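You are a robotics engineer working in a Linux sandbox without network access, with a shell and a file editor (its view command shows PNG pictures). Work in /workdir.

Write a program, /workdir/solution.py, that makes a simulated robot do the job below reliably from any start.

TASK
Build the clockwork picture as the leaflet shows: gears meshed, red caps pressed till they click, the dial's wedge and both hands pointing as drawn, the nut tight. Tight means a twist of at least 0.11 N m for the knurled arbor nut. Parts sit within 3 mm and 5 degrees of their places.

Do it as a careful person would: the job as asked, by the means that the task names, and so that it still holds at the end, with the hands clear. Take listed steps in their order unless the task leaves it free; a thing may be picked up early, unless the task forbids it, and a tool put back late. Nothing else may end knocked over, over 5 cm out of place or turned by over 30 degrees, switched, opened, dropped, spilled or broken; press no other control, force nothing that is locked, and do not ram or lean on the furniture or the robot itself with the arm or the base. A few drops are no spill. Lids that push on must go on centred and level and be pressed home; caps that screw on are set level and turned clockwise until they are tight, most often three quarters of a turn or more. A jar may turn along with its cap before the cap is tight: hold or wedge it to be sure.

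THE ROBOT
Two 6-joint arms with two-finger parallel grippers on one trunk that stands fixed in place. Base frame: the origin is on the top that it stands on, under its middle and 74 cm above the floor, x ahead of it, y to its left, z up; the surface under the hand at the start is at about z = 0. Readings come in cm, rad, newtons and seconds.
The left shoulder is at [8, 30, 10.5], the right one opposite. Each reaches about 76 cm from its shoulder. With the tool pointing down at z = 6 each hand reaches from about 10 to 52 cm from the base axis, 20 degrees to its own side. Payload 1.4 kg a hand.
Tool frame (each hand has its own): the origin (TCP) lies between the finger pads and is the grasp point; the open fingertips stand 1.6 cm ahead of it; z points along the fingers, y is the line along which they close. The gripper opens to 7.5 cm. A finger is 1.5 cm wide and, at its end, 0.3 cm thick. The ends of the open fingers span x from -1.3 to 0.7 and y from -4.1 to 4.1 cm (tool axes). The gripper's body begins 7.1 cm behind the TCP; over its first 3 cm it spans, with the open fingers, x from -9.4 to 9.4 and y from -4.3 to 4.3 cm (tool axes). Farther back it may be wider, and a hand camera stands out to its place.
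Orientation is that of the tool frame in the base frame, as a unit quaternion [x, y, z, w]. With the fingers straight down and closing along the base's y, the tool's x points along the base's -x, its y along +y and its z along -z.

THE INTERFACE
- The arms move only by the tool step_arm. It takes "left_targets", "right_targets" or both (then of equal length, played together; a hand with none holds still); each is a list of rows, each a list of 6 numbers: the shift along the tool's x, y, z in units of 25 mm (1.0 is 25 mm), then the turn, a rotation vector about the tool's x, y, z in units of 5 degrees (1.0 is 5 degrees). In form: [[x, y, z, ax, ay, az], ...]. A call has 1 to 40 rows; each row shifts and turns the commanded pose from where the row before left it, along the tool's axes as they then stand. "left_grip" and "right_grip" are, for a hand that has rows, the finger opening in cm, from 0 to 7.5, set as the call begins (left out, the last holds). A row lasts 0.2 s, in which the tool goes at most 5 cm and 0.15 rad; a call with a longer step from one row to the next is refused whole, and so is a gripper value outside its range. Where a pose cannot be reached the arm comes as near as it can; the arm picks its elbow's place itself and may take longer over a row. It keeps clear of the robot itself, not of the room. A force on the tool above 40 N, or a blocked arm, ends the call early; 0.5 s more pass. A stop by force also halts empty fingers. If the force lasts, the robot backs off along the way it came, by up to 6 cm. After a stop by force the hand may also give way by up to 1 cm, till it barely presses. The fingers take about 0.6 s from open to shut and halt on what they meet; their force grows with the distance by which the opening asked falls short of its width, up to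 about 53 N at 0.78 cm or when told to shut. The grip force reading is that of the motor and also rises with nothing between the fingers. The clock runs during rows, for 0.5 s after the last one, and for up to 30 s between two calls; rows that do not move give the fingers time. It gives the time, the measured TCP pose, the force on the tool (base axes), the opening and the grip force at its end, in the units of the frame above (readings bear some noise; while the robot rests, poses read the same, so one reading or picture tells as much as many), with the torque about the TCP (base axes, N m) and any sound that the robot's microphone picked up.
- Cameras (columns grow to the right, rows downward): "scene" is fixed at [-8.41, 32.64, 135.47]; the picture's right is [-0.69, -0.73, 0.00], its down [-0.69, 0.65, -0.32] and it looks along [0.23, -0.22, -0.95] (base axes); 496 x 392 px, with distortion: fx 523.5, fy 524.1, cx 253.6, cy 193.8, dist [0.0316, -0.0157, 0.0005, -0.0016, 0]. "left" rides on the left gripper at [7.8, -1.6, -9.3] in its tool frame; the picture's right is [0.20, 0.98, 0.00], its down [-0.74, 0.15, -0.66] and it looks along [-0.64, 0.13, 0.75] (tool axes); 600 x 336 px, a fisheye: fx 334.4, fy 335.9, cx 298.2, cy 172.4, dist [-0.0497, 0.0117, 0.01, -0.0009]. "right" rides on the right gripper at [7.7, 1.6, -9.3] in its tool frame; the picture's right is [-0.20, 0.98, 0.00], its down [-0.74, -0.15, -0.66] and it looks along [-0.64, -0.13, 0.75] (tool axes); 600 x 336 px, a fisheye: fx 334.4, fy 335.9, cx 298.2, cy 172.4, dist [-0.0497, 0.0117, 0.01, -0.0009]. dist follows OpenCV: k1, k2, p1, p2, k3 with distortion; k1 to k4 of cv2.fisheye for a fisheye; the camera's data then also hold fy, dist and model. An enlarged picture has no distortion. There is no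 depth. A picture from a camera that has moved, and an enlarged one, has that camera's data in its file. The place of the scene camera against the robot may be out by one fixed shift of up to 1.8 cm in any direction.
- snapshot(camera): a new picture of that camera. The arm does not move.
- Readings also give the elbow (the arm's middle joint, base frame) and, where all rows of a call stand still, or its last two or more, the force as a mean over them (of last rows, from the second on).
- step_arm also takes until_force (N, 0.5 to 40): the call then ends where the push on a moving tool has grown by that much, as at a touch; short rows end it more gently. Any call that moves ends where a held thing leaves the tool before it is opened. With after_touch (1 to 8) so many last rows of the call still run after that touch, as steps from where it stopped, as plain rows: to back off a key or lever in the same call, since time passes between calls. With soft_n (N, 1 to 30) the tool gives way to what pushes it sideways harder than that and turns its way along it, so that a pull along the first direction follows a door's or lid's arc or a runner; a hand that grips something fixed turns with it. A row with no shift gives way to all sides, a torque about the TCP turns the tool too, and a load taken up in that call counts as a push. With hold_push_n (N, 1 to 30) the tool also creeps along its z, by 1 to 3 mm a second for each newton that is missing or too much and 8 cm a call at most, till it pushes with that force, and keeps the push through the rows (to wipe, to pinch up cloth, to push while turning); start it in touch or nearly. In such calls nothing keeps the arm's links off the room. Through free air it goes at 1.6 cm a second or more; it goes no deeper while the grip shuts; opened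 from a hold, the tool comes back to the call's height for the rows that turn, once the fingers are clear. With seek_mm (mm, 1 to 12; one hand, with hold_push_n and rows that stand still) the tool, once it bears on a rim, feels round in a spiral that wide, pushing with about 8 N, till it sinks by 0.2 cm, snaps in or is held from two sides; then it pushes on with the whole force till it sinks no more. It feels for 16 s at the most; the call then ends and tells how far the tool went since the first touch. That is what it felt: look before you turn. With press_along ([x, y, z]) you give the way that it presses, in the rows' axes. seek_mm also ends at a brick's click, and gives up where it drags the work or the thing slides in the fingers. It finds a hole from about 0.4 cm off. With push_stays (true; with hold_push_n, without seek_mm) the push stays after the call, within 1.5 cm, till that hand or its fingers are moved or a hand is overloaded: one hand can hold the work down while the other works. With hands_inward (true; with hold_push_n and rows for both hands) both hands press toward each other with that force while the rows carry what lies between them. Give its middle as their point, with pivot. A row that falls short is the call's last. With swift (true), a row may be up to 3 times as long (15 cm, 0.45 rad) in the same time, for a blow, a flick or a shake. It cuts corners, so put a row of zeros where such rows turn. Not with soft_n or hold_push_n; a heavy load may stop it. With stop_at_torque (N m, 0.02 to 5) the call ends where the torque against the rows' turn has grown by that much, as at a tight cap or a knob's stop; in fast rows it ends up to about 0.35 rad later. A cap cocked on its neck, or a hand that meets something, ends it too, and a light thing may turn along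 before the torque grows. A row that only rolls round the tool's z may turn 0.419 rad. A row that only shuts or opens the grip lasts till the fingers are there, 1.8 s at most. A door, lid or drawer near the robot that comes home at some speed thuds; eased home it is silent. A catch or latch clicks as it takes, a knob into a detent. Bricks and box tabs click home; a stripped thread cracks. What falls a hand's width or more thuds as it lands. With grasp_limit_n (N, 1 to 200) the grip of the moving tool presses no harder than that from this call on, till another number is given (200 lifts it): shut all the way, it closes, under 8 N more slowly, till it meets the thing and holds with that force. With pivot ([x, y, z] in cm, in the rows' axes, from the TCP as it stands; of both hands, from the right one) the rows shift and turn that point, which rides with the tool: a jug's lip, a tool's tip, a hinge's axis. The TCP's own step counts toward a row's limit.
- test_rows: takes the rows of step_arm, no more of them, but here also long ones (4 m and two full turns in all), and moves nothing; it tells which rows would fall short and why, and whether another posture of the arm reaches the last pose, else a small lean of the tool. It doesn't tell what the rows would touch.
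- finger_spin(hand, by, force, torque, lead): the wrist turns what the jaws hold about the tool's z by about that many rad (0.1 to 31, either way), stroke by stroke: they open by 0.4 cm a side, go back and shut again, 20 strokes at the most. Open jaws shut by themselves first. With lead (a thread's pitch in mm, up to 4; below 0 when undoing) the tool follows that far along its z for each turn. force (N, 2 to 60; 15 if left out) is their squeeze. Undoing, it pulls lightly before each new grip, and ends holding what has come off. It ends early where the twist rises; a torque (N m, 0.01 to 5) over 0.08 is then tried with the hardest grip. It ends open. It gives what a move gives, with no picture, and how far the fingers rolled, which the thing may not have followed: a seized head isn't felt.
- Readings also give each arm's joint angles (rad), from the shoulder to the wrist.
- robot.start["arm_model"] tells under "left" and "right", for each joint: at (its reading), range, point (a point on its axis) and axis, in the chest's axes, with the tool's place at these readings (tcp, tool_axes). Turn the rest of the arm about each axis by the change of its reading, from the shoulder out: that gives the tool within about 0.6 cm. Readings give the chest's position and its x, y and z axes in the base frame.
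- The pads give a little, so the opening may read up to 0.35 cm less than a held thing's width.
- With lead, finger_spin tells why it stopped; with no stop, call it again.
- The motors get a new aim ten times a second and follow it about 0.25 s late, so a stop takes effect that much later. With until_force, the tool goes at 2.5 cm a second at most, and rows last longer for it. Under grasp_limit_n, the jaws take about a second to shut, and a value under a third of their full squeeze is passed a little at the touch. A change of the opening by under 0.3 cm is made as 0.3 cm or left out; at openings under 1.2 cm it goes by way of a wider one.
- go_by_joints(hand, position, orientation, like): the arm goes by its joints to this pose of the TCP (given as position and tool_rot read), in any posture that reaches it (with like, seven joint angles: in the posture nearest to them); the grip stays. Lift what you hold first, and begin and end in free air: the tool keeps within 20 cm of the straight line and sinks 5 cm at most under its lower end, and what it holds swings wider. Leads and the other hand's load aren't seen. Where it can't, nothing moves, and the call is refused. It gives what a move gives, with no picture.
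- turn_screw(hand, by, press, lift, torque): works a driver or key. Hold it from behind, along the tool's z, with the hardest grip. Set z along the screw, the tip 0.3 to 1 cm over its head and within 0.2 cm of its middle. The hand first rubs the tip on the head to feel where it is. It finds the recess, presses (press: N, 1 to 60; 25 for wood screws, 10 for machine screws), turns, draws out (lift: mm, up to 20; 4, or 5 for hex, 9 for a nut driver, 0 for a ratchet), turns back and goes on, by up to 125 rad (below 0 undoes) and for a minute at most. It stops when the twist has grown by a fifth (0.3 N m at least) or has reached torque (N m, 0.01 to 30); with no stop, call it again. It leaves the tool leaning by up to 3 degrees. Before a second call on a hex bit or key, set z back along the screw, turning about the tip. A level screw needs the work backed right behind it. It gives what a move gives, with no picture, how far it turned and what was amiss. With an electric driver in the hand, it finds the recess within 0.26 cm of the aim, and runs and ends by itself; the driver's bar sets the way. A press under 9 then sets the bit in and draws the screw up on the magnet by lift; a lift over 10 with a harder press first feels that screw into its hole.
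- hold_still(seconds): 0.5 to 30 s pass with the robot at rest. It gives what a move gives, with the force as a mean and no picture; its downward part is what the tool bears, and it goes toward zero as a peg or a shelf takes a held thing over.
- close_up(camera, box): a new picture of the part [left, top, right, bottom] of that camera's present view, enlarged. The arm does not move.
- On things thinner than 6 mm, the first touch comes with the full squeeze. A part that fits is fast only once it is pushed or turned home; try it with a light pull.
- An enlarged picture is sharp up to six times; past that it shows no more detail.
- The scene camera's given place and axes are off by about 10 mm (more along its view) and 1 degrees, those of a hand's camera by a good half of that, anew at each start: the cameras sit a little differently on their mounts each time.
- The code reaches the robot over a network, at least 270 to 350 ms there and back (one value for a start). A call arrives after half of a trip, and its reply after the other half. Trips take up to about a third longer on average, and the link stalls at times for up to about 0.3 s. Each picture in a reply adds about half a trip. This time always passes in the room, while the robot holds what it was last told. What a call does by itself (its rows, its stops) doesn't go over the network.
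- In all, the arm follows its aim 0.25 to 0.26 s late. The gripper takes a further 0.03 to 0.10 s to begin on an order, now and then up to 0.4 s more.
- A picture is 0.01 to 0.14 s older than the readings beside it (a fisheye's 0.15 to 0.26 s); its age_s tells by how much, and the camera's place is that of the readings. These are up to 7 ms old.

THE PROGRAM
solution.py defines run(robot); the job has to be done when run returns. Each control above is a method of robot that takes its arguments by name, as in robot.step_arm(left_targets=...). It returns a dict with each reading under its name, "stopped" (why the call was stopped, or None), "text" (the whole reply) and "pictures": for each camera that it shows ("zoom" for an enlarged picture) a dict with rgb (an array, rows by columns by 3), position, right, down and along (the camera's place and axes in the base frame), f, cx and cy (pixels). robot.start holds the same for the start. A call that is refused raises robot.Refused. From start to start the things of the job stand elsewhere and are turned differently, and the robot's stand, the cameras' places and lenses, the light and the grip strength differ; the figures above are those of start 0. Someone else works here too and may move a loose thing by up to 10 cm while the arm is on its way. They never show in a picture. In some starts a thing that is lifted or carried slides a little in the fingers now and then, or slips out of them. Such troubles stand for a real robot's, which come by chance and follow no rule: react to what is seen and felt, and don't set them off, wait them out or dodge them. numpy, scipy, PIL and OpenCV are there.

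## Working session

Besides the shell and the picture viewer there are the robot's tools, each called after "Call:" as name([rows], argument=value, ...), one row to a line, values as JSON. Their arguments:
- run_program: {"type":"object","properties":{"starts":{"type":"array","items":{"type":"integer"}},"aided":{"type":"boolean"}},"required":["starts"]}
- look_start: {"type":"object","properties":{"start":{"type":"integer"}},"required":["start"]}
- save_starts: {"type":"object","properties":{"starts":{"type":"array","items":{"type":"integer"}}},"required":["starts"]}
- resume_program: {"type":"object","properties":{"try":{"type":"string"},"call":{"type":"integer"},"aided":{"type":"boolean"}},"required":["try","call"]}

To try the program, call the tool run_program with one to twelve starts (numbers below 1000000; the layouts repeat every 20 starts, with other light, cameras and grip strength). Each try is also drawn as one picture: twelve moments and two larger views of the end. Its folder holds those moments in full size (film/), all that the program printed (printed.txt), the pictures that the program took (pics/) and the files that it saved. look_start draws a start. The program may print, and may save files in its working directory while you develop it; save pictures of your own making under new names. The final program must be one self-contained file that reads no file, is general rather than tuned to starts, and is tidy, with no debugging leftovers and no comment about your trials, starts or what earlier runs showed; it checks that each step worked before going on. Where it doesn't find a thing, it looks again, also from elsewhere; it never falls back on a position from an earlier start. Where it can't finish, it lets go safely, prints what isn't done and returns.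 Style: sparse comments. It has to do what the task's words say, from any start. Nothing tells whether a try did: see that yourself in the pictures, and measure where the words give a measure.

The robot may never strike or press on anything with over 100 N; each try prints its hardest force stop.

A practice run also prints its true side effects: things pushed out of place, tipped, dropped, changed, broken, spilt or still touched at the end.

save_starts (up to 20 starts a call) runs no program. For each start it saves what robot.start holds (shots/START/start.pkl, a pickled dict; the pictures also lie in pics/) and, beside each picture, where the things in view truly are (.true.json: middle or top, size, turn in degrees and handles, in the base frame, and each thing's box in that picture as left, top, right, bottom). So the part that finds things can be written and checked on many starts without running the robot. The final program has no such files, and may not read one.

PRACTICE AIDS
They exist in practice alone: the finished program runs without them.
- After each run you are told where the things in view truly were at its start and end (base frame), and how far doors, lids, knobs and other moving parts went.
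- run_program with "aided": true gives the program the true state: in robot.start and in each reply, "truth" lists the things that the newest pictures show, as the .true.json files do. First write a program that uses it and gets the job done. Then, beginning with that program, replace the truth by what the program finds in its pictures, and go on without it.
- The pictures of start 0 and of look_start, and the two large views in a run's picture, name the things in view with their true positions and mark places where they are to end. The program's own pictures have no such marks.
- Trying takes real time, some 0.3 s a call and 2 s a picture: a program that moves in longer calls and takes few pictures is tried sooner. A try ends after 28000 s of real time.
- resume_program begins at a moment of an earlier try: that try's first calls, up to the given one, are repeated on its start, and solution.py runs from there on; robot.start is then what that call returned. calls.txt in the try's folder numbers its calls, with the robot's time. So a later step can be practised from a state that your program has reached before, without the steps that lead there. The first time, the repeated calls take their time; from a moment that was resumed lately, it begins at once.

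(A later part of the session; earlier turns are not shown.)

```bash
cd /workdir && cat src/plan.py src/arm.py
```

```text
from bench import *

NO_WAY = 1000.0


class Planner:
    """Rates tool poses by reach and by room, and picks grasps and places from many candidates."""

    def __init__(self, bench):
        self.bench, self.failed = bench, []

    def posts(self, but):
        """Everything to keep clear of, as upright cylinders: x, y, radius, top."""
        bench, out = self.bench, [(0, 0, 6, 60)]
        for x, y, _ in (arm.chain.base for arm in bench.arms):
            out += [(x, y, 7, 15), (x, y - 7, 4.2, 2), (x, y + 7, 4.2, 2)]
        for part in bench.everything():
            kind, top = part.kind, part.middle[2] + part.kind.height / 2
            if kind.pointed and not kind.large:
                out += [(*apply(part.pose, [0, y, 0])[:2], 0.5, apply(part.pose, [0, y, 0.2])[2])
                        for y in (1.4, kind.radius - 0.4)]
            if part is not but:
                out.append((*part.middle[:2], kind.width / 2, top))
                if kind.large:
                    out.append((*part.middle[:2], kind.radius, part.pose[2, 3] + 0.6))
        out += [(*apply(bench.slate, [*at, 0])[:2], 0.4, SLATE_TOP + top)
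                for at, top in [(at, PIN_TOP) for at in AXLES.values()] + [(ARBOR, ARBOR_TOP)]
                if but is None or norm(apply(bench.slate, [*at, 0])[:2] - but.middle[:2]) > 0.6]
        parts = np.array(out)
        cloth = np.array([at for at, room in bench.floor.items() if room < 0 and at[0] % 2 + at[1] % 2 == 0] + [(0, 0)])
        cloth = cloth[(norm(cloth[:, None] - parts[:, :2], axis=2) > parts[:, 2] + 2).all(1)]
        depth = (norm(cloth[:, None] - cloth, axis=2) < 3).sum(1)
        return np.vstack([parts, np.c_[cloth, np.ones(len(cloth)), 0.6 * depth][depth > 4]])

    def rate(self, arm, T, opening, lift, but=None):
        """The cost of having the tool at each of the poses T and lift cm behind them."""
        slack = np.minimum(arm.slack(T), arm.slack(T @ frame(p=(0, 0, -lift))))
        reach = norm((T[:, :3, 3] - arm.chain.base)[:, :2], axis=1)
        trunk = off_line(np.zeros(3), arm.chain.base, T[:, :3, 3])
        cost = 12 * ramp(-slack, -0.2, 0) ** 2 + 10 * np.maximum(0, 13.5 - trunk) + 0.3 * np.maximum(0, reach - 35)
        cost += 10 * ramp(-arm.clearance(T), -3, -1)
        cost[slack < 0.025] = NO_WAY
        live = np.flatnonzero(cost < NO_WAY)
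        y = opening / 2
        fingers = [(x, s * (y + out), z) for z, back, thick in ((TIP, -0.57, 0.3), (0.3, -1.4, 0.55), (-1, -2.2, 0.8))
                   for x in (0.55, 0, back) for s in (-1, 1) for out in (0, thick)]
        body = [(x, s * 4.3, z) for x in (-9.4, -4, 3, 9.4) for s in (-1, 0, 1) for z in (-7.1, -10.5)]
        body += [(x, s * (y + out), z) for x, out, z in ((-7, 3.3, -7), (0.5, 3.3, -7), (-4.2, 1, -4)) for s in (-1, 1)]
        X = np.einsum("nij,kj->nki", T[live, :3, :3], np.array(fingers + body)) + T[live, None, :3, 3]
        wanted = np.r_[np.full(len(fingers), 0.35), np.full(len(body), 1.5)]
        room = np.where(self.bench.on_slate(X, 0.3), X[..., 2] - SLATE_TOP, 9)
        room[:, :len(fingers)] += 0.2
        room[:, len(fingers):] = np.minimum(room, X[..., 2] - 0.6)[:, len(fingers):]
        for x0, y0, radius, top in self.posts(but):
            if len(live) and norm(T[live, :2, 3] - [x0, y0], axis=1).min() < radius + 16:
                room = np.minimum(room, np.maximum(np.hypot(X[..., 0] - x0, X[..., 1] - y0) - radius,
                                                   X[..., 2] - top + 0.2))
        back = np.maximum(self.bench.back, T[live, 0, 3]) + 3
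        behind = (X[..., 0] - back[:, None] - 0.33 * X[..., 2]).max(1, initial=0)
        beside = (self.bench.wall + 2 - X[..., 1]).max(1, initial=0)
        other = self.bench.other(arm)
        apart = off_line(X, other.chain.base, other.parked[:3, 3]).min(1, initial=np.inf)
        cost[live] += 40 * np.maximum(1 - room / wanted, 0).max(1) + 3 * (behind + beside)
        cost[live] += 8 * np.maximum(0, 16 - apart) + NO_WAY * (apart < 10)
        return cost

    def grasps(self, part):
        """Ways to take a part, as tool poses in its frame, with their costs."""
        kind, up = part.kind, part.pose[2, :3]
        poses, costs = [], []
        for turn in np.arange(0, 360, 30 if kind is NUT else 10) * DEG:
            for lean in np.arange(-180, 180, 10) * DEG if kind is CAP else np.arange(-30, 31, 10) * DEG:
                R = rot_z(turn) @ rot([0, lean, 0]) @ DOWN
                slope, steep = abs(R[:, 1] @ up), -R[:, 2] @ up
                if steep < np.cos(42 * DEG) or part.tilt > 45 * DEG and slope > 0.13:
                    continue
                if part.tilt > 45 * DEG:
                    middle = UP * 0.6
                    depth = (height_over_ground(kind, up, middle) - 0.25 - 0.57 * abs(R[:, 0] @ up)) / steep
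                elif abs(lean) < 31 * DEG:
                    sink = 0 if kind.large else max(0, 1.1 * slope - 0.1)
                    middle, depth = UP * (kind.tip + sink + 0.57 * abs(np.sin(lean)) + 0.3 * np.cos(lean)), 0.3
                else:
                    continue
                poses.append(frame(R, middle + (min(depth, 0.6) - TIP) * R[:, 2]))
                blade = (4 * (1 - R[1, 0]) + 6 * R[1, 1] ** 2) * (kind in (HOUR, MINUTE))
                askew = (10 if kind.large else 60) * slope + 8 * np.arccos(min(steep, 1))
                costs.append(abs(lean) / DEG + askew + blade)
        return np.array(poses), np.array(costs)

    def seatings(self, arm, kind, seats, hold):
        """The cost of each grasp in hold at each of the seats."""
        T = (self.bench.slate @ seats[None] @ hold[:, None]).reshape(-1, 4, 4)
        target = Part(kind, self.bench.slate @ seats[0])
        lift = (ARBOR_TOP if norm(seats[0, :2, 3] - ARBOR) < 1 else PIN_TOP) + 0.5 - seats[0, 2, 3]
        roll = wrap(np.arctan2(-T[:, 0, 1], T[:, 1, 1]) - heading(target.middle - arm.chain.base))
        cost = self.rate(arm, T, kind.width + 0.8, lift, target) + 2 * np.abs(roll)
        return cost.reshape(len(hold), len(seats))

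    def choose(self, part, seats, ready=None):
        """The arm and the grasp for a part, and whether they can take it straight to its seat."""
        poses, base = self.grasps(part)
        lean = np.arccos(np.clip(-poses[:, 2, 2], -1, 1))
        straight = np.flatnonzero(lean < (1 if part.kind is NUT else 11) * DEG)
        options = []
        for arm in self.bench.arms:
            if norm(part.middle - arm.chain.base) > 58:
                continue
            T = part.pose @ poses
            roll = wrap(np.arctan2(-T[:, 0, 1], T[:, 1, 1]) - heading(part.middle - arm.chain.base))
            cost = base + self.rate(arm, T, opening_for(part.kind), 1.8, part) + np.abs(roll)
            for tried in self.failed:
                if norm(tried[:3, 3] - part.middle) < 4:
                    cost += 30 * np.exp(-(norm(rotvec(T[:, :3, :3] @ tried[:3, :3].T), axis=1) / 0.4) ** 2)
            if ready:
                cost += 5 * norm(rotvec(T[:, :3, :3] @ arm.tool[:3, :3].T), axis=1) if arm is ready else 8
            options.append((cost.min() + 60, arm, poses[cost.argmin()], False))
            usable = straight[cost[straight] < NO_WAY]
            if len(usable):
                usable = usable[np.argsort(cost[usable])[:60 if part.kind.pointed else 5]]
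                total = cost[usable] + self.seatings(arm, part.kind, seats, poses[usable]).min(1)
                options.append((total.min(), arm, poses[usable[total.argmin()]], True))
        cost, arm, hold, direct = min(options, key=lambda o: o[0], default=(NO_WAY, None, None, False))
        log("choose", part.kind.name, [(round(o[0]), o[1].side[0], o[3]) for o in options])
        if cost >= NO_WAY:
            self.bench.loose.remove(part)
            raise Setback(f"the {part.kind.name} is out of reach")
        return arm, hold, direct

    def stroke(self, nut):
        """The arm that can roll farthest round the nut, and the headings at which that roll begins and ends."""
        options, rolls = [], np.arange(120, -121, -5) * DEG
        for arm in self.bench.arms:
            yaws = heading(nut.middle - arm.chain.base) + rolls
            T = np.array([frame(rot_z(yaw) @ DOWN, nut.pose[:3, 3] + UP * (NUT.tip + TIP)) for yaw in yaws])
            cost = self.rate(arm, T, opening_for(NUT), 0.5, nut)
            for i, j in itertools.combinations(range(len(rolls)), 2):
                options.append(((cost[i:j + 1].max() + 10) / (j - i), arm, yaws[i], yaws[j]))
        cost, arm, first, last = min(options, key=lambda o: o[0])
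        log("stroke", cost, arm.side, first / DEG, last / DEG)
        if cost > 15:
            raise Setback("no hand can roll round the nut")
        return arm, first, last

    def halfway(self, arm, part, seats):
        """A tool pose that sets the held part down where, and as, it is better to take."""
        bench, kind = self.bench, part.kind
        seat = bench.slate @ seats[0]
        finisher = min(bench.arms, key=lambda a: norm(seat[:3, 3] - a.chain.base))
        need = (kind.radius if kind.large or kind.pointed else 1.2) + 0.8
        spots = np.array([(*at, 0.0) for at, room in bench.floor.items() if room > need]).reshape(-1, 3)
        posts = self.posts(None)
        clear = (norm(spots[:, None, :2] - posts[:, :2], axis=2) - posts[:, 2]).min(1, initial=9)
        keep = (clear > need + 0.5) & (bench.on_slate(spots, -need) | ~bench.on_slate(spots, need + 1.5))
        spots, clear = spots[keep], clear[keep]
        spots[bench.on_slate(spots), 2] = SLATE_TOP
        mine, theirs = (norm((spots - a.chain.base)[:, :2], axis=1) for a in (arm, finisher))
        slant = angle(part.in_hand[:3, 2], -UP)
        penalty = 0.7 * np.maximum(0, 9 - clear) + 0.05 * norm(spots - part.middle, axis=1)
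        penalty += np.maximum(0, bench.wall + 22 - spots[:, 1])
        if slant > 35 * DEG:
            penalty += 1.5 * np.abs(mine - 23)
            leans = [rot([0, a, 0]) for a in np.arange(-40, 41, 5) * DEG]
        else:
            penalty += 2 * (np.maximum(0, np.maximum(mine, theirs) - 34) + np.maximum(0, 20 - np.minimum(mine, theirs)))
            leans = [turn_onto(part.in_hand[:3, 2], -UP)]
        chosen = []
        for k in np.argsort(penalty):
            if len(chosen) < 10 and all(norm(spots[k] - spots[other]) > 3.5 for other in chosen):
                chosen.append(k)
        poses, next_poses, costs = [], [], []
        for k, lean, roll in itertools.product(chosen, leans, np.arange(-110, 111, 10) * DEG):
            level = rot_z(heading(spots[k] - arm.chain.base) + roll) @ DOWN
            rest = level @ lean @ part.in_hand[:3, :3]
            tilt, again = angle(rest[:, 2], UP) / DEG, level
            if tilt < 33:
                cost = 0.3 * tilt + 3 * kind.pointed * abs(wrap(heading(rest[:, 0]) - heading(seat[:3, 0])))
            elif abs(tilt - 90) < 24:
                cost = 80 + 0.3 * abs(tilt - 90)
                again = level @ rot([0, -32 * DEG * np.sign(rest[:, 2] @ level[:, 0]), 0])
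            elif tilt > 170:
                cost = 200
            else:
                continue
            origin = spots[k] + UP * height_over_ground(kind, rest[2], np.zeros(3))
            poses.append(frame(rest, origin) @ inv(part.in_hand))
            next_poses.append(frame(again, spots[k] + UP * 0.8 - again[:, 2] * 1.2))
            costs.append(cost + penalty[k] + 0.5 * abs(roll))
        if poses:
            costs = costs + self.rate(arm, np.array(poses), kind.width + 1, 2.0)
            if slant > 35 * DEG:
                costs += np.minimum(self.rate(arm, np.array(next_poses), kind.width + 1.2, 4.0), 100)
            log("halfway", slant / DEG, len(spots), costs.min(), arm.chain.polar(poses[costs.argmin()]))
            if costs.min() < NO_WAY:
                return poses[costs.argmin()]
        raise Setback(f"there is no free place for the {kind.name}")


def height_over_ground(kind, up, point):
    """How high a point of a part is over the part's lowest point, with up given in the part's frame."""
    rims = [(0.8, 0), (0.8, 1.1), (0.5, 1.32), (0, 1.4)] if kind is CAP else [(kind.width / 2, 0)]
    return point @ up - min(z * up[2] - r * np.hypot(*up[:2]) for r, z in rims)


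def opening_for(kind):
    return min(7.5, kind.width + (1.7 if kind.large else 1.2))
from parts import *

REAL_JOINTS = [0, 1, 3, 4, 5, 6]
STILL = [0.0] * 6
WIDE = [75, 0, 525, 168]
# Points on the left gripper, and how far the robot keeps each from the axis of that arm's base.
BULGES = np.array([[9.5, -2.2, -5.7], [9.6, -1.6, -10.7], [-1.7, 3.4, -4.2], [-2.1, -1.7, -4.2]])
KEEP_OFF = np.array([5.9, 7.3, 9.8, 11.4])


class Setback(Exception):
    """A step did not work out."""


class Lost(Setback):
    """A part is nowhere to be found."""


class Astray(Setback):
    """An arm does not see the slate where it was."""

    def __init__(self, arm):
        super().__init__("the slate is not where it was")
        self.arm = arm


class Chain:
    """Kinematics of one arm; all methods also take stacks of poses."""

    def __init__(self, start, side):
        model, chest = start["arm_model"][side], np.array(start["chest position"])
        self.at, self.range, axes, points = (np.array(model[key], float)[REAL_JOINTS]
                                             for key in ("at", "range", "axis", "point"))
        self.axes, self.points = unit(axes), points + chest
        self.base = self.points[0] * [1, 1, 0]
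        self.home = frame(Rotation.from_matrix(np.array(model["tool_axes"]).T).as_matrix(), model["tcp"] + chest)
        self.twists = np.zeros((6, 4, 4))
        self.twists[:, :3, :3] = np.cross(np.eye(3), self.axes[:, None])
        self.twists[:, :3, 3] = np.cross(self.points, self.axes)

    def forward(self, q):
        T, screws = np.eye(4), []
        for i, twist in enumerate(self.twists):
            a = (q[..., i] - self.at[i])[..., None, None]
            T = T @ (np.eye(4) + np.sin(a) * twist + (1 - np.cos(a)) * (twist @ twist))
            screws.append((T[..., :3, :3] @ self.axes[i], T[..., :3, :3] @ self.points[i] + T[..., :3, 3]))
        T = T @ self.home
        return T, np.stack([np.concatenate([np.cross(w, T[..., :3, 3] - p), 20 * w], -1) for w, p in screws], -1)

    def solve(self, T):
        """Joint angles for the poses T and how far (rad) they stay inside their ranges."""
        azimuth = np.arctan2(T[..., 1, 3] - self.base[1], T[..., 0, 3] - self.base[0])
        yaw = np.arctan2(-T[..., 0, 1] - T[..., 1, 0], T[..., 1, 1] - T[..., 0, 0])
        q = self.at + azimuth[..., None] * np.eye(6)[0] * self.axes[0, 2]
        q[..., 5] += wrap(yaw - azimuth) * np.sign(self.axes[5, 2])
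        for _ in range(14):
            now, J = self.forward(q)
            spin = 10 * np.cross(now[..., :3, :3], T[..., :3, :3], axis=-2).sum(-1)
            error = np.concatenate([T[..., :3, 3] - now[..., :3, 3], spin], -1)[..., None]
            Jt = np.swapaxes(J, -1, -2)
            step = np.linalg.solve(Jt @ J + 0.2 * np.eye(6), Jt @ error)[..., 0]
            q = q + step / np.maximum(1, np.abs(step).max(-1, keepdims=True) / 0.5)
            if np.abs(error).max() < 1e-3:
                break
        slack = np.minimum(q - self.range[:, 0], self.range[:, 1] - q).min(-1)
        return q, np.where(np.abs(error).max((-1, -2)) < 0.02, slack, -1.0)

    def polar(self, T):
        """A pose as radius, azimuth, height, roll and two leans about the arm's own base."""
        p = T[:3, 3] - self.base
        M = rot_z(-heading(p)) @ T[:3, :3] @ DOWN
        lean = turn_onto(UP, M[:, 2])
        return np.r_[norm(p[:2]), heading(p), p[2], heading(lean.T @ M[:, 0]), rotvec(lean)[:2]]

    def pose(self, radius, azimuth, height, roll=0.0, lean_x=0.0, lean_y=0.0):
        R = rot_z(azimuth)
        return frame(R @ rot([lean_x, lean_y, 0]) @ rot_z(roll) @ DOWN, self.base + R @ [radius, 0, height])


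class Arm:
    def __init__(self, robot, side):
        self.robot, self.side, self.way = robot, side, 1 if side == "left" else -1
        self.chain = Chain(robot.start, side)
        self.parked = self.chain.pose(21, 0.3 * self.way, 13)
        self.offsets, self.heard = np.zeros(6), ""
        self.note(robot.start)
        self.lens = lens = robot.start["pictures"][side]
        axes = Rotation.from_matrix(np.c_[lens["right"], lens["down"], lens["along"]]).as_matrix()
        self.mount = inv(self.reading) @ frame(axes, lens["position"])
        self.load, self.measured, self.white = None, False, np.ones(3)

    def note(self, reply):
        value = {key[len(self.side) + 1:]: v for key, v in reply.items() if key.startswith(self.side + "_")}
        self.reading = frame(Rotation.from_quat(value["tool_rot"]).as_matrix(), value["position"])
        self.joints = np.array(value["joint angles"])[REAL_JOINTS]
        self.opening = value["opening"]
        self.force = np.array(value.get("mean force", value["contact_force"]))
        self.reply, self.heard = reply, self.heard + str(reply.get("heard") or "")
        self.tool = self.corrected(self.offsets)
        return reply

    def corrected(self, offsets):
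        """The tool's pose if each joint truly stands off its reading by these offsets."""
        read, true = self.chain.forward(np.array([self.joints, self.joints + offsets]))[0]
        return true @ inv(read) @ self.reading

    @property
    def eye(self):
        return self.tool @ self.mount

    def clearance(self, T):
        """How far the gripper is from being halted at the column or the foot of its own arm."""
        x, y, z = np.moveaxis(T[..., :3, :3] @ (BULGES * [1, self.way, 1]).T
                              + (T[..., :3, 3] - self.chain.base)[..., None], -2, 0)
        column = norm([x, y, np.maximum(0, z - 9.05)], axis=0)
        foot = norm([x - 1.8, np.maximum(0, np.abs(y) - 8.9), np.maximum(0, z - 6.1)], axis=0) + 5.55
        return (np.minimum(column, foot) - KEEP_OFF).min(-1)

    def slack(self, T):
        """How far the poses T are inside what the arm can do, in rad of a joint; below 0 they are not."""
        q, slack = self.chain.solve(T)
        q = q - self.offsets
        inside = np.minimum(q - self.chain.range[:, 0], self.chain.range[:, 1] - q).min(-1)
        return np.where(slack > -1, np.minimum(inside, 0.04 * (self.clearance(T) - 0.5)), -1.0)

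    def raised(self, T, height, least_radius=0):
        """The pose T at another height, leaning or shifted outward as far as the arm needs."""
        radius, azimuth, _, roll, lean_x, lean_y = self.chain.polar(T)
        radius = max(radius, least_radius)
        changes = sorted(itertools.product(range(16), np.arange(0, max(0.1, 21 - radius), 1.0)), key=sum)
        poses = np.array([self.chain.pose(radius + out, azimuth, height, roll, lean_x * (1 - k / 16),
                                          lean_y - 3 * k * DEG) for k, out in changes])
        return poses[np.minimum(self.slack(poses), 0.04).argmax()]

    def travel(self, *stops, height, **options):
        """Goes up to the height, across well clear of the base, and down through the stops."""
        up = [self.raised(self.tool, height)] if self.tool[2, 3] < height - 0.3 else []
        over = self.raised(stops[0], max(height, stops[0][2, 3]))
        ends = up[0] if up else self.tool, over
        across = [self.raised(T, T[2, 3], 19) for T in ends if self.chain.polar(T)[0] < 18]
        return self.move(*up, *across, over, *stops, **options)

    def rows(self, stops, stride):
        """Rows through the given tool poses, on arcs round the base."""
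        path = [self.tool]
        for T in stops:
            a, b = self.chain.polar(path[-1]), self.chain.polar(T)
            d = b - a
            length = norm([d[0], d[1] * max(a[0], b[0]), d[2]])
            n = int(max(length / stride, (abs(d[1] + d[3]) + norm(d[4:])) / 0.11)) + 1
            path += [self.chain.pose(*(a + d * k / n)) for k in range(1, n + 1)]
        path = np.array(path)
        q, slack = self.chain.solve(path)
        known = np.flatnonzero(slack > -1)
        fixes = self.chain.forward(q - self.offsets)[0] @ np.linalg.inv(self.chain.forward(q)[0])
        fixes = fixes[known[np.abs(known - np.arange(len(path))[:, None]).argmin(axis=1)]]
        path = fixes @ path
        steps = np.linalg.inv(path[:-1]) @ path[1:]
        return np.c_[steps[:, :3, 3] / 2.5, rotvec(steps[:, :3, :3]) / (5 * DEG)].tolist()

    def step(self, rows, grip=None, **options):
        if grip is not None:
            options[self.side + "_grip"] = float(grip)
        self.note(self.robot.step_arm(**{self.side + "_targets": rows}, **options))
        log("   step", self.side, len(rows), self.tool[:3, 3], "F", self.force, self.opening, (self.reply["stopped"] or "").split(";")[0].replace("the force on the tool changed by as much as was asked", "touch"), extra(self.reply))
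        return self.reply

    def move(self, *stops, grip=None, stride=3.0, **options):
        rows = self.rows(stops, stride) + [STILL]
        for k in range(0, len(rows), 40):
            reply = self.step(rows[k:k + 40], grip, **options)
            if "would meet" in reply["text"]:
                out = (self.tool[:3, 3] - self.chain.base) * [1, 1, 0]
                self.step(self.rows([shifted(self.tool, 4 * (UP + np.sign(24 - norm(out)) * unit(out)))], 1.0))
                raise Setback("the hand is too near the robot itself")
            if reply["stopped"]:
                return False
        return True

    def grip(self, opening, **options):
        self.step([STILL] * 4, opening, **options)

    def solids(self, load=True):
        """The gripper, and what it holds, in the camera frame."""
        tool = inv(self.mount)
        out = [(tool, PALM)] + [(tool @ frame(p=(0, side * self.opening / 2, 0)), piece)
                                for side, pieces in FINGERS.items() for piece in pieces]
        if load and self.load:
            out += [(tool @ self.load.in_hand, piece) for piece in self.load.kind.solids]
        return out

    def pixels(self, P):
        """Where points in the camera frame lie in the fisheye picture."""
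        off = norm(P[..., :2], axis=-1, keepdims=True)
        a = np.arctan2(off, P[..., 2:])
        a = a * np.polyval([*self.lens["dist"][::-1], 1], a * a)
        return P[..., :2] / (off + 1e-9) * a * [self.lens["f"], self.lens["fy"]] + [self.lens["cx"], self.lens["cy"]]

    def sees(self, P, margin=12):
        uv = self.pixels(P)
        return ((uv > margin) & (uv < np.array(self.lens["rgb"].shape[1::-1]) - margin)).all(-1)

    def picture(self, frame_box):
        return View(self.robot.close_up(camera=self.side, box=[float(v) for v in frame_box])["pictures"]["zoom"])

    def zoom(self, P, radius):
        """A picture of a ball about the point P of the camera frame."""
        size = np.array(self.lens["rgb"].shape[1::-1])
        half = np.clip(self.lens["f"] * np.arctan(radius / norm(P)), 52, size[1] / 2 - 1)
        middle = np.clip(self.pixels(P), half, size - half)
        return self.picture([*(middle - half), *(middle + half)])

    def find_fingers(self):
        """Corrects the camera's place on the gripper from a picture of the open fingers."""
        view, shape, given = self.picture([150, 100, 450, 230]), finger_shape(self.opening), inv(self.mount)
        edges = EdgeMap(view, 3)
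        seeds = [edges.search(shape, shifted(given, [0, 0, dz]), 1.5) for dz in np.arange(-1.5, 1.6, 0.2)]
        prior = given, np.diag([1, 1, 1, 3e4, 3e4, 3e4])
        best = best_of(*(fit(view, shape, seed.T, (8, 5, 4, 3), prior=prior) for seed in leading(seeds, 4)))
        log("fingers", best.score, (inv(best.T) - self.mount)[:3, 3])
        if best.score > 0.65:
            self.mount = inv(best.T)
        return best.score > 0.65
```

```bash
cd /workdir && cat src/bench.py src/parts.py
```

```text
from search import *

GOOD = 0.55
CARRY_HEIGHT, EMPTY_HEIGHT = 8.6, 10.5
WALL_DISTANCE = 64.0
AHEAD = np.array([29.0, 0.0, 0.0])
SLATE_BOX = [110, 10, 490, 250]


class Part:
    def __init__(self, kind, pose):
        self.kind, self.pose = kind, pose
        self.in_hand = None

    @property
    def middle(self):
        return apply(self.pose, [0, 0, self.kind.height / 2])

    @property
    def tilt(self):
        return angle(self.pose[:3, 2], UP)


class Bench:
    """What is known of the table: the slate, the loose parts, the fitted parts and the free places."""

    def __init__(self, robot):
        self.left, self.right = self.arms = Arm(robot, "left"), Arm(robot, "right")
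        self.slate = None
        self.loose, self.fitted, self.floor = [], [], {}
        self.doubt = np.diag([(1.3 * DEG) ** 2] * 12 + [0.0] * 3)

    def learn(self, arm, seen):
        """Takes in the slate as a camera sees it; a sighting far from all before means that it was moved."""
        self.doubt += np.diag([(0.05 * DEG) ** 2] * 12 + [1e-3, 1e-3, 1e-6])
        if self.slate is None or not self.update(arm, seen, 60):
            found = arm.eye @ seen
            self.slate = frame(rot_z(heading(found[:3, 0])), [*found[:2, 3], SLATE_TOP])
            self.doubt[12:, 12:] += np.diag([25, 25, 0.1])
            self.update(arm, seen, np.inf)

    def update(self, arm, seen, limit):
        """A Kalman step on the joints' offsets and the slate's place, unless the surprise is over the limit."""
        state = np.r_[self.left.offsets, self.right.offsets, self.slate[:2, 3], heading(self.slate[:3, 0])]
        first = 6 * self.arms.index(arm)

        def miss(x):
            sighted = frame(rot_z(x[14]), [*x[12:14], SLATE_TOP]) @ inv(arm.mount @ seen)
            modelled = arm.corrected(x[first:first + 6])
            return np.r_[sighted[:3, 3] - modelled[:3, 3], rotvec(sighted[:3, :3] @ modelled[:3, :3].T)]

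        error = miss(state)
        J = np.array([miss(state + step) - error for step in 1e-4 * np.eye(15)]).T / 1e-4
        weight = np.linalg.inv(J @ self.doubt @ J.T + np.diag([0.2] * 3 + [0.5 * DEG] * 3) ** 2)
        log("surprise", error @ weight @ error)
        if error @ weight @ error > limit:
            return False
        gain = self.doubt @ J.T @ weight
        state -= gain @ error
        self.doubt -= gain @ J @ self.doubt
        log("learn", arm.side, error[:3], error[3:] / DEG, "->", miss(state)[:3], miss(state)[3:] / DEG, state[first:first + 6] / DEG, state[12:14], state[14] / DEG)
        self.slate = frame(rot_z(state[14]), [*state[12:14], SLATE_TOP])
        for each, offsets in zip(self.arms, (state[:6], state[6:12])):
            each.offsets, each.tool = offsets, each.corrected(offsets)
        return True

    def cover(self, arm, slate):
        """What hides the slate, which is given in the camera frame."""
        poses = [(slate @ p.pose, p) for p in self.fitted] + [(inv(arm.eye) @ p.pose, p) for p in self.loose]
        return screen(arm.solids() + [(T, piece) for T, p in poses if norm(T[:3, 3]) < 35 for piece in p.kind.solids])

    def cover_of(self, arm, part, slate=None):
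        """What hides a part: the gripper, and on the slate the posts and the parts above it."""
        if slate is None:
            return screen(arm.solids(False))
        T, level = inv(arm.eye) @ slate, (inv(slate) @ part.pose)[2, 3]
        above = [(T @ p.pose, piece) for p in self.fitted if p.pose[2, 3] > level + 0.4 for piece in p.kind.solids]
        return screen(arm.solids(False) + above + [(T, piece) for piece in POSTS if part.kind is not CAP])

    def sight(self, arm, last=None):
        """The slate's pose as this arm's camera has it from where it is."""
        view = arm.picture(SLATE_BOX)
        T = inv(arm.eye) @ (self.slate if last is None else last)
        hidden = self.cover(arm, T)
        found = fit(view, SLATE, T, (5, 3, 2, 2), hidden, limit=900)
        if last is None or found.score < 0.7:
            seeds = [view.edge_map(T[2, 3]).search(SLATE, shifted(T, [0, 0, d]), 2, hidden) for d in (-0.5, 0, 0.5)]
            for seed in leading(seeds, 2):
                other = fit(view, SLATE, seed.T, (9, 6, 4, 3, 2, 2), self.cover(arm, seed.T), limit=900)
                found = best_of(found, other)
        log("sight", found.score, found.count, gap(found.T, T)[0])
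        if found.score < GOOD or found.count < 40:
            found = Overview(arm).slate()
            log("sight wide", found.score, found.count)
            if found.score < 0.5 or found.count < 40:
                raise Astray(arm)
            last = None
        if last is None:
            self.learn(arm, found.T)
        return arm.eye @ found.T

    def other(self, arm):
        return self.right if arm is self.left else self.left

    def stand_back(self, arm):
        if gap(arm.tool, arm.parked)[0] > 2:
            arm.travel(arm.parked, height=EMPTY_HEIGHT)

    def make_way(self, arm):
        self.stand_back(self.other(arm))

    def face_slate(self, arm, short, azimuth, height, roll, grip):
        """Brings a hand toward the slate, short of its middle and off to one side."""
        self.make_way(arm)
        aim = (AHEAD if self.slate is None else self.slate[:3, 3]) - arm.chain.base
        T = arm.chain.pose(np.clip(norm(aim[:2]) - short, 20, 36), heading(aim) + arm.way * azimuth * DEG, height,
                           arm.way * roll * DEG)
        arm.travel(arm.raised(T, height), height=EMPTY_HEIGHT, grip=grip)

    def find_slate(self, arm):
        """Looks at the slate from several sides, which also shows how the arm's joints are out."""
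        sightings = 0
        for station in ((14, 7, 16, 0), (9, 27, 12, -70), (11, -10, 12, 45),
                        (16, -13, 16, 0), (16, 32, 16, 0), (16, 67, 16, 0)):
            self.face_slate(arm, *station, grip=0 if arm.measured else 7.5)
            if not arm.measured:
                arm.measured = arm.find_fingers()
                arm.grip(0)
            picture = Overview(arm)
            found = picture.slate()
            log("slate", found.score, found.count)
            if arm.measured and found.score > 0.5 and found.count > 120:
                self.learn(arm, found.T)
                sightings += 1
            if sightings == 3:
                return
        if not sightings:
            raise Setback("the slate was not found")

    def on_slate(self, points, margin=0.0):
        return (np.abs(apply(inv(self.slate), points)[..., :2]) < np.array([13.5, 8.5]) + margin).all(-1)

    def everything(self):
        return self.loose + [Part(p.kind, self.slate @ p.pose) for p in self.fitted]

    def missing(self, kind):
        return sum(p.kind is kind for p in self.loose + self.fitted) < (len(AXLES) if kind is CAP else 1)

    def remember(self, kind, pose):
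        part = Part(kind, pose)
        self.loose = [p for p in self.loose
                      if p.kind is not kind or kind is CAP and norm(p.middle - part.middle) > 1.5] + [part]
        return part

    def is_fitted(self, part):
        gaps = [apply(self.slate, p.middle) - part.middle for p in self.fitted if p.kind is part.kind]
        return any(norm(d) < 1.2 or norm(d) < 2 and abs(d[2]) < 0.6 for d in gaps)

    def identify(self, arm, picture, kind, spot):
        """The part of this kind that lies near the spot, if there is one."""
        found, view = Fit(None), picture.view
        if kind.large:
            found = locate(view, kind, picture.eye, spot, 1.5, picture.hidden)
            log("wide", kind.name, spot, found.score, found.count)
            if found.score < 0.37:
                return None
            spot = Part(kind, picture.eye @ found.T).middle
        if found.score < 0.68:
            view = arm.zoom(apply(inv(picture.eye), spot), kind.radius + 1)
            found = locate(view, kind, picture.eye, spot, 0.8, picture.hidden)
        part = Part(kind, picture.eye @ found.T)
        log("scan", kind.name, spot, found.score, found.count, part.pose[:3, 3], part.tilt / DEG)
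        sure = found.score > (0.68 if part.middle[0] > self.back + 4 else GOOD) and found.count > 35
        return part if sure and has_colour(arm, view, kind, found.T) and not self.is_fitted(part) else None

    def scan(self, arm, kinds, thorough, tried):
        """Takes a wide picture and looks closely at each place where one of these parts may lie."""
        picture = Overview(arm)
        self.floor.update(picture.floor())
        eye = picture.eye[:3, 3]
        proposals = [(kind, spot) for kind in kinds for spot in picture.spots(
            kind, kind.colour, 0.25 if thorough else 0.4 if kind.large else 0.55)[:8 if kind is CAP else 4]]
        proposals += [(kind, spot) for kind in kinds if thorough or kind.large
                      for spot in picture.spots(kind, "busy", 0.35)[:6]]
        for kind, spot in proposals:
            if self.on_slate(spot, -0.5):
                spot = eye + (spot - eye) * (eye[2] - 2.5) / (eye[2] - spot[2])
            known = any(norm((p.middle - spot)[:2]) < (p.kind.radius if p.kind.large and not (
                kind is CAP and self.on_slate(spot)) else 1.3) for p in self.everything())
            distance = min(norm(spot - a.chain.base) for a in self.arms)
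            if known or not (self.missing(kind) or kind is CAP) or not 11 < distance < 54 or norm(spot) < 10:
                continue
            if self.on_slate(spot) and not thorough or sum(k is kind and norm(p - spot) < 1.5 for k, p in tried) > 1:
                continue
            part = self.identify(arm, picture, kind, spot)
            if part:
                self.remember(kind, part.pose)
            elif not picture.hidden(apply(inv(picture.eye), spot + ring(kind.radius, 6) @ np.eye(2, 3))).any():
                tried.append((kind, spot))

    @property
    def back(self):
        """The x of the slate's farthest corner, behind which the leaflet stands."""
        return apply(self.slate, box(27, 17) @ np.eye(2, 3))[:, 0].max()

    @property
    def wall(self):
        """The y beyond which the room's side wall may stand."""
        return self.slate[1, 3] - WALL_DISTANCE

    def watch(self, arm, radius, azimuth, roll):
        """Brings the camera over the table, short of the wall."""
        azimuth = max(azimuth, np.arcsin(np.clip((self.wall + 12 - arm.chain.base[1]) / radius, -1, 1)))
        arm.travel(arm.chain.pose(radius, azimuth, 14, roll), height=EMPTY_HEIGHT, grip=0)

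    def survey(self, arm, kinds, roll=90, shift=0, thorough=False):
        way, tried = arm.way, []
        self.make_way(arm)
        for azimuth in np.arange(-55, 70, 17) + shift:
            self.watch(arm, 28 if roll else 24, way * azimuth * DEG, way * roll * DEG)
            self.scan(arm, kinds, thorough, tried)
            some, every = any(p.kind in kinds for p in self.loose), not any(map(self.missing, kinds))
            if (some if thorough else every and azimuth > 0) or arm.tool[1, 3] < self.wall + 13:
                return

    def hunt(self, kind, near=None):
        """Finds a loose part of this kind: round the place where it was last, then all over the table."""
        def found():
            return [p for p in self.loose if p.kind is kind]

        arms = self.arms if kind in GEARS.values() else self.arms[::-1]
        if near is not None:
            arm = min(self.arms, key=lambda a: norm(near - a.chain.base))
            radius, azimuth, tried = norm((near - arm.chain.base)[:2]), heading(near - arm.chain.base), []
            self.make_way(arm)
            for side in (-1, 1, 0):
                if not found():
                    at = np.clip(radius, 20, 31) if side else np.clip(radius - 7, 16, 25)
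                    self.watch(arm, at, azimuth - side * 9 / at, side * 80 * DEG)
                    self.scan(arm, [kind], True, tried)
        for roll, shift in ((90, 8), (0, -5), (-90, 30)):
            for arm in arms:
                if not found():
                    self.survey(arm, [kind], roll, shift, True)
        if not found():
            raise Lost(f"no loose {kind.name} was found")
from fit import *

# Lengths are in cm. The slate's frame lies in its painted face, x toward the arbor's end, y toward 12 o'clock.
SLATE_TOP = 1.6
FACE = (25.8, 15.805)
AXLES = {"brass": (-8.996, -1.196), "silver": (-4.797, -4.141), "copper": (-1.325, -1.230),
         "black": (2.645, 0.214), "blue": (5.453, -2.313)}
ARBOR = (9.196, 4.300)
PIN_TOP, ARBOR_TOP = 2.44, 3.6
MOSAICS = {
    (-12.150, 7.193): ".x.x.xx...xxxxx x.x.x.xxx..xxx. xx.xxxxxxxxxxxx xx.xxxx..xxxxxx .xxx.xxxxxxxxxx",
    (-3.381, -4.975): "xx.x.xxx ..xxx... xx.xxxx.",
    (5.387, -2.129): "..x.x.xxxx .xxxxxxxxx xxxx.xxx.. xxxxxxxxxx x.xx.xxxx. xx..xx.xxx ...xxxx.xx",
}
LIGHTER = unit(np.ones(3))
GREENER = unit(np.array([-1.0, 1.0, 0.0]))
TIP = 1.6


def slate_shape(detailed):
    shape = Shape()
    shape.outline(box(*FACE), 0, step=0.2, colour=GREENER, wall=False, trim=0.1)
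    if not detailed:
        return shape.done()
    for (x, y), pattern in MOSAICS.items():
        for j, row in enumerate(pattern.split()):
            for i in (i for i, mark in enumerate(row) if mark == "x"):
                shape.outline(box(0.489, 0.503, (x + 0.6965 * i, y - 0.7126 * j)), 0, step=0.5, colour=LIGHTER,
                              wall=False)
    layers = [(box(0.8, 0.8, ARBOR), 2.5), (ring(0.25, 20) + ARBOR, ARBOR_TOP)]
    shape.corners(box(0.8, 0.8, ARBOR), 0.1, 2.5, step=0.2)
    for at in map(np.array, AXLES.values()):
        shape.circle(0.7, 0.075, at, step=0.2)
        shape.barrel(0.4, 0.2, 1.6, at)
        shape.barrel(0.25, 1.8, 2.3, at)
        layers += [(ring(0.4, 20) + at, 1.6), (ring(0.25, 20) + at, 2.4)]
    shape.solid(layers, 13)
    return shape.done()


def finger_shape(opening):
    shape = Shape()
    for s in (-1, 1):
        y = s * opening / 2
        shape.line([0.55, y, TIP], [-0.57, y, TIP], 0.06)
        shape.line([-0.57, y, TIP], [-1.83, y - 0.035 * s, -0.4], 0.1)
        shape.line([0.60, y + 0.303 * s, 1.5], [0.53, y + 0.69 * s, -0.5], 0.08)
        shape.line([0.52, y + 0.752 * s, -0.9], [0.45, y + 1.62 * s, -2.9], 0.12)
    return shape.done()


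def finger_hulls(side):
    """One finger, with its inner face in the plane y = 0, as two convex pieces."""
    levels = [(TIP, -0.57, 0.32), (-0.9, -2.2, 0.78), (-7.2, -7.0, 3.6)]
    slices = [[(x, y * side, z) for x in (back, 0.6) for y in (0, thick)] for z, back, thick in levels]
    return [hull(np.array(a + b)) for a, b in zip(slices, slices[1:])]


POSTS = [prism(box(0.8, 0.8, ARBOR), 0, 2.5), prism(ring(0.25, 8) + ARBOR, 2.5, ARBOR_TOP)]
POSTS += [prism(ring(0.25, 8) + at, 0, PIN_TOP) for at in AXLES.values()]
FINGERS = {side: finger_hulls(side) for side in (-1, 1)}
PALM = prism(box(11.0, 13.0, (-3.5, 0)), -25.0, -6.8)


class Kind:
    """A sort of part, with its origin in the middle of its underside.

    The fingertips take it at height tip, where it is width wide; its looks repeat after a turn by period.
    """

    def __init__(self, name, shape, solids, colour, radius, height, width, tip, period):
        self.name, self.shape, self.solids, self.colour = name, shape.done(), solids, colour
        self.radius, self.height, self.width, self.tip, self.period = radius, height, width, tip, period
        self.large = width > 3 or height > 1.5
        self.pointed = period > np.pi


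def gear(name, teeth, colour, spoked=False):
    flank = [(0.15 * teeth + r, w) for r, w in ((-0.353, 0.251), (-0.132, 0.234), (0.038, 0.192), (0.256, 0.068))]
    tooth = np.array([(np.sqrt(r * r - w * w), s * w) for s in (-1, 1) for r, w in flank[::-s]])
    poly = np.vstack([tooth @ rot_z(2 * np.pi * k / teeth)[:2, :2].T for k in range(teeth)])
    radius, rim = flank[-1][0], 0.15 * teeth - 0.79
    shape = Shape()
    shape.outline(poly, 0.6, step=0.15)
    shape.outline(poly, 0, face=-1, step=0.3)
    shape.circle(0.9, 1.6, step=0.08)
    shape.circle(0.425, 1.6, hole=True, step=0.08)
    shape.barrel(0.9, 0.6, 1.6)
    if spoked:
        shape.circle(rim, 0.6, hole=True, step=0.2)
    shape.solid([(poly, 0.6)] + [(ring(rim, 40), 0)] * spoked + [(ring(0.9, 40), 1.6)], radius)
    solids = [prism(ring(radius + 0.1, 12), 0, 0.6), prism(ring(0.95, 8), 0.6, 1.6)]
    return Kind(name + " gear", shape, solids, colour, radius, 1.6, 1.8, 0.78, 2 * np.pi / teeth)


def cap():
    shape = Shape()
    shape.lathe([(0, 0), (0.797, 0), (0.797, 1.1), (0.5, 1.318), (0, 1.395)])
    shape.circle(0.28, 0, face=-1, hole=True, step=0.06)
    return Kind("cap", shape, [prism(ring(0.85, 8), 0, 1.35)], "red", 0.8, 1.4, 1.6, 0.25, 0)


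def dial():
    shape = Shape()
    shape.circle(2.88, 0.915, step=0.15)
    shape.circle(2.9, 0, face=-1, step=0.2)
    shape.barrel(2.9, 0, 0.9)
    shape.outline(box(0.87, 0.87)[::-1], 0.915, trim=0.05)
    for k in range(1, 12):
        mark = box(0.13, 0.4, (0, 2.5)) if k % 3 else box(0.25, 0.65, (0, 2.376))
        shape.outline(mark @ rot_z(k * np.pi / 6)[:2, :2].T, 0.915, step=0.14, colour=-LIGHTER, wall=False)
    wedge = np.array([[0, 1.78], [0.433, 2.69], [-0.433, 2.69]])
    shape.outline(wedge, 0.915, step=0.05, colour=-LIGHTER, wall=False, trim=0.05)
    shape.solid([(ring(2.9, 60), 0.9)], 2.9)
    return Kind("dial", shape, [prism(ring(3.0, 12), 0, 0.9)], "pale", 2.9, 0.9, 5.8, 0.2, 2 * np.pi)


def hand(name, colour, flank):
    blade = np.array([(s * x, y) for s in (1, -1) for x, y in flank[::s]])
    shape = Shape()
    shape.circle(0.88, 0.91, step=0.08)
    shape.circle(0.9, 0, face=-1, step=0.08)
    shape.barrel(0.9, 0, 0.88)
    shape.outline(box(0.878, 0.878)[::-1], 0.91, step=0.07, trim=0.04)
    shape.outline(blade, 0.213, step=0.08)
    shape.outline(blade, 0.01, face=-1, step=0.1)
    shape.solid([(blade, 0.21), (ring(0.93, 60), 0.86)], 2.8)
    solids = [prism(ring(0.95, 8), 0, 0.9), prism(blade, 0, 0.22)]
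    return Kind(name, shape, solids, colour, flank[-1][1], 0.9, 1.8, 0.25, 2 * np.pi)


def nut():
    poly = ring(1.25, 12, np.pi / 12)
    shape = Shape()
    shape.outline(poly, 1.2, step=0.1)
    shape.outline(poly, 0.3, face=-1, step=0.1)
    shape.corners(poly, 0.3, 1.2, step=0.25)
    shape.circle(0.28, 1.2, hole=True, step=0.06)
    shape.solid([(poly, 1.2)], 1.25)
    return Kind("nut", shape, [prism(poly, 0, 1.2)], "yellow", 1.25, 1.2, 2.41, 0.32, np.pi / 6)


SLATE, SLATE_BORDER = slate_shape(True), slate_shape(False)
GEARS = {"brass": gear("brass", 22, "yellow", True), "silver": gear("silver", 12, "pale"),
         "copper": gear("copper", 18, "copper", True), "black": gear("black", 10, "dark"),
         "blue": gear("blue", 15, "blue")}
CAP, DIAL, NUT = cap(), dial(), nut()
HOUR = hand("hour hand", "dark", [(0.244, 0.88), (0.516, 1.5), (0.01, 2.3)])
MINUTE = hand("minute hand", "blue", [(0.208, 0.88), (0.266, 1.8), (0.01, 2.755)])
KINDS = [*GEARS.values(), CAP, DIAL, HOUR, MINUTE, NUT]
STEPS = [(GEARS[name], np.array([*at, 0.075])) for name, at in AXLES.items()]
STEPS += [(CAP, np.array([*at, 1.7])) for at in AXLES.values()]
STEPS += [(kind, np.array([*ARBOR, 0.9 * k])) for k, kind in enumerate((DIAL, HOUR, MINUTE, NUT))]
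```

```bash
cd /workdir && grep -n "=====" runs/021_start8034/log.txt | head; awk '/===== cap/{f=1} f' runs/021_start8034/log.txt | cut -c1-220 | head -90
```

```text
92:59 ===== brass gear
124:81 ===== silver gear
155:102 ===== copper gear
187:123 ===== black gear
241:159 ===== blue gear
272:180 ===== cap
180 ===== cap
180 choose cap [(91, 'l', False), (65, 'r', False), (1005, 'r', True)]
181    step left 16 [26.02 36.37 13.21] F [-0.09 -0.17 -0.11] 2.76   t=311
182    step right 20 [45.68 -9.05 5.64] F [-2.90 -1.60 -0.60] 2.79   t=316
183 look cap 0.82 107.63 [45.27 -8.43 0.30] [-0.42 0.59 0.06] 0.00
183 choose cap [(97, 'l', False), (42, 'l', True), (64, 'r', False), (1004, 'r', True)]
184    step right 21 [26.20 -36.25 12.67] F [1.39 -0.60 0.93] 2.79   t=322
185    step left 35 [44.01 -8.85 5.69] F [-1.20 -0.10 -0.30] 2.76   t=330
186 look cap 0.80 102.07 [45.24 -9.14 1.05] [-0.03 -0.71 0.75] 0.00
186 choose cap [(94, 'l', False), (72, 'r', False), (1012, 'r', True)]
187    step left 36 [26.37 36.27 13.14] F [0.92 0.34 1.06] 2.76   t=339
188    step right 20 [45.52 -9.05 6.48] F [-2.70 -2.90 -1.10] 2.79   t=344
189 look cap 0.82 107.66 [45.26 -8.44 0.33] [0.02 0.70 -0.72] 0.00
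189 choose cap [(97, 'l', False), (42, 'l', True), (64, 'r', False), (1004, 'r', True)]
190    step right 21 [26.21 -36.40 12.99] F [1.28 -0.65 0.64] 2.79   t=350
191    step left 35 [44.33 -8.69 5.89] F [0.70 0.30 0.40] 2.76   t=358
192 look cap 0.78 99.43 [45.17 -9.20 1.07] [-0.09 -0.75 0.74] 0.00
192 choose cap [(94, 'l', False), (72, 'r', False), (1012, 'r', True)]
193    step left 36 [26.05 36.13 13.02] F [0.67 0.48 0.50] 2.76   t=367
194    step right 20 [45.14 -9.47 6.46] F [0.40 -0.30 0.00] 2.79   t=372
195 look cap 0.82 106.49 [45.31 -8.44 0.28] [0.14 0.75 -0.78] 0.00
195 choose cap [(97, 'l', False), (42, 'l', True), (64, 'r', False), (1004, 'r', True)]
195 SETBACK no grasp on the cap was settled 
cap: no grasp on the cap was settled
195 choose cap [(89, 'l', False), (34, 'l', True), (64, 'r', False), (1004, 'r', True)]
196    step right 21 [26.32 -36.11 12.89] F [0.83 -0.62 0.36] 2.79   t=378
197    step left 35 [44.80 -8.49 5.66] F [-0.20 0.90 0.00] 2.76   t=386
198 look cap 0.77 98.36 [45.15 -9.23 1.06] [-0.15 -0.79 0.78] 0.00
198 choose cap [(94, 'l', False), (72, 'r', False), (1012, 'r', True)]
199    step left 36 [26.13 36.25 12.96] F [0.95 0.49 1.00] 2.76   t=395
200    step right 20 [45.05 -9.26 6.68] F [-0.30 0.60 0.40] 2.79   t=400
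201 look cap 0.80 103.69 [45.29 -8.46 0.32] [0.14 0.77 -0.74] 0.00
201 choose cap [(97, 'l', False), (42, 'l', True), (64, 'r', False), (1004, 'r', True)]
202    step right 21 [26.43 -36.27 12.80] F [0.78 -0.41 0.63] 2.79   t=406
203    step left 35 [44.14 -8.73 5.54] F [0.50 -0.10 1.00] 2.76   t=414
204 look cap 0.78 99.28 [45.17 -9.22 1.06] [-0.12 -0.76 0.74] 0.00
204 choose cap [(94, 'l', False), (72, 'r', False), (1012, 'r', True)]
205    step left 36 [26.25 36.14 13.08] F [0.84 0.37 0.60] 2.76   t=423
206    step right 20 [45.39 -9.44 6.62] F [-0.90 -0.90 -0.30] 2.79   t=428
207 look cap 0.83 108.33 [45.29 -8.44 0.28] [0.12 0.78 -0.79] 0.00
207 choose cap [(97, 'l', False), (42, 'l', True), (64, 'r', False), (1004, 'r', True)]
208    step right 21 [26.17 -36.29 12.98] F [1.01 -0.47 0.27] 2.79   t=434
209    step left 35 [44.46 -8.58 5.51] F [0.20 -1.10 0.40] 2.76   t=441
210 look cap 0.78 99.13 [45.24 -9.17 1.06] [-0.05 -0.73 0.79] 0.00
210 choose cap [(94, 'l', False), (72, 'r', False), (1012, 'r', True)]
210 SETBACK no grasp on the cap was settled 
cap: no grasp on the cap was settled
210 choose cap [(89, 'l', False), (64, 'r', False), (1004, 'r', True)]
211    step left 36 [26.12 36.23 13.13] F [0.70 0.48 0.86] 2.76   t=451
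212    step right 20 [45.65 -9.35 6.64] F [-3.00 -2.70 -0.50] 2.79   t=456
213 look cap 0.82 106.64 [45.29 -8.44 0.32] [0.05 0.73 -0.75] 0.00
213 choose cap [(97, 'l', False), (42, 'l', True), (64, 'r', False), (1004, 'r', True)]
214    step right 21 [26.04 -36.33 13.14] F [0.76 -0.77 0.70] 2.79   t=462
215    step left 35 [44.54 -8.63 5.71] F [-2.80 3.00 -1.00] 2.76   t=470
216 look cap 0.77 98.08 [45.16 -9.22 1.02] [-0.13 -0.78 0.70] 0.00
216 choose cap [(94, 'l', False), (72, 'r', False), (1012, 'r', True)]
217    step left 36 [26.35 36.18 12.99] F [0.73 0.57 0.48] 2.76   t=479
218    step right 20 [45.20 -9.13 6.24] F [-2.00 -1.10 -1.50] 2.79   t=484
219 look cap 0.81 105.75 [45.26 -8.46 0.31] [0.10 0.76 -0.71] 0.00
219 choose cap [(97, 'l', False), (42, 'l', True), (64, 'r', False), (1004, 'r', True)]
220    step right 21 [26.38 -36.27 12.90] F [1.06 -0.47 0.21] 2.79   t=490
221    step left 35 [44.62 -8.68 6.09] F [-0.20 -0.40 0.90] 2.76   t=498
222 look cap 0.76 97.00 [45.24 -9.19 1.03] [-0.02 -0.73 0.72] 0.00
222 choose cap [(94, 'l', False), (72, 'r', False), (1012, 'r', True)]
223    step left 36 [26.10 36.34 12.94] F [1.29 0.39 0.53] 2.76   t=507
224    step right 20 [45.18 -9.16 6.37] F [-2.10 -2.10 -1.40] 2.79   t=512
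225 look cap 0.81 104.86 [45.26 -8.45 0.31] [0.02 0.74 -0.71] 0.00
225 choose cap [(97, 'l', False), (42, 'l', True), (64, 'r', False), (1004, 'r', True)]
225 SETBACK no grasp on the cap was settled 
cap: no grasp on the cap was settled
225 choose cap [(89, 'l', False), (34, 'l', True), (64, 'r', False), (1004, 'r', True)]
226    step right 21 [26.24 -36.41 13.07] F [1.11 -0.58 0.57] 2.79   t=518
227    step left 35 [44.27 -8.54 5.61] F [-0.40 1.10 1.00] 2.76   t=526
228 look cap 0.78 99.25 [45.17 -9.23 1.03] [-0.09 -0.78 0.72] 0.00
228 choose cap [(94, 'l', False), (72, 'r', False), (1012, 'r', True)]
229    step left 36 [26.06 36.17 12.99] F [0.15 0.30 0.17] 2.76   t=535
230    step right 20 [45.54 -9.31 6.29] F [-2.30 -1.90 -0.60] 2.79   t=540
231 look cap 0.81 106.71 [45.29 -8.46 0.28] [0.12 0.77 -0.75] 0.00
231 choose cap [(97, 'l', False), (42, 'l', True), (64, 'r', False), (1004, 'r', True)]
232    step right 21 [26.22 -36.23 13.01] F [1.25 -0.82 0.75] 2.79   t=546
233    step left 35 [44.64 -8.45 5.73] F [-0.20 -0.70 0.00] 2.76   t=554
234 look cap 0.77 98.02 [45.21 -9.19 1.10] [-0.08 -0.73 0.81] 0.00
234 choose cap [(94, 'l', False), (72, 'r', False), (1012, 'r', True)]
235    step left 36 [26.13 36.15 12.82] F [0.90 0.19 0.31] 2.76   t=563
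236    step right 20 [45.18 -9.15 6.58] F [-1.90 -0.60 0.30] 2.79   t=568
237 look cap 0.81 105.46 [45.29 -8.45 0.29] [0.09 0.74 -0.81] 0.00
237 choose cap [(97, 'l', False), (42, 'l', True), (64, 'r', False), (1004, 'r', True)]
238    step right 21 [26.18 -36.44 13.13] F [1.01 -0.61 0.60] 2.79   t=574
239    step left 35 [44.15 -8.68 5.63] F [-1.50 1.90 -1.00] 2.76   t=582
240 look cap 0.79 100.22 [45.21 -9.17 1.08] [-0.09 -0.72 0.79] 0.00
```

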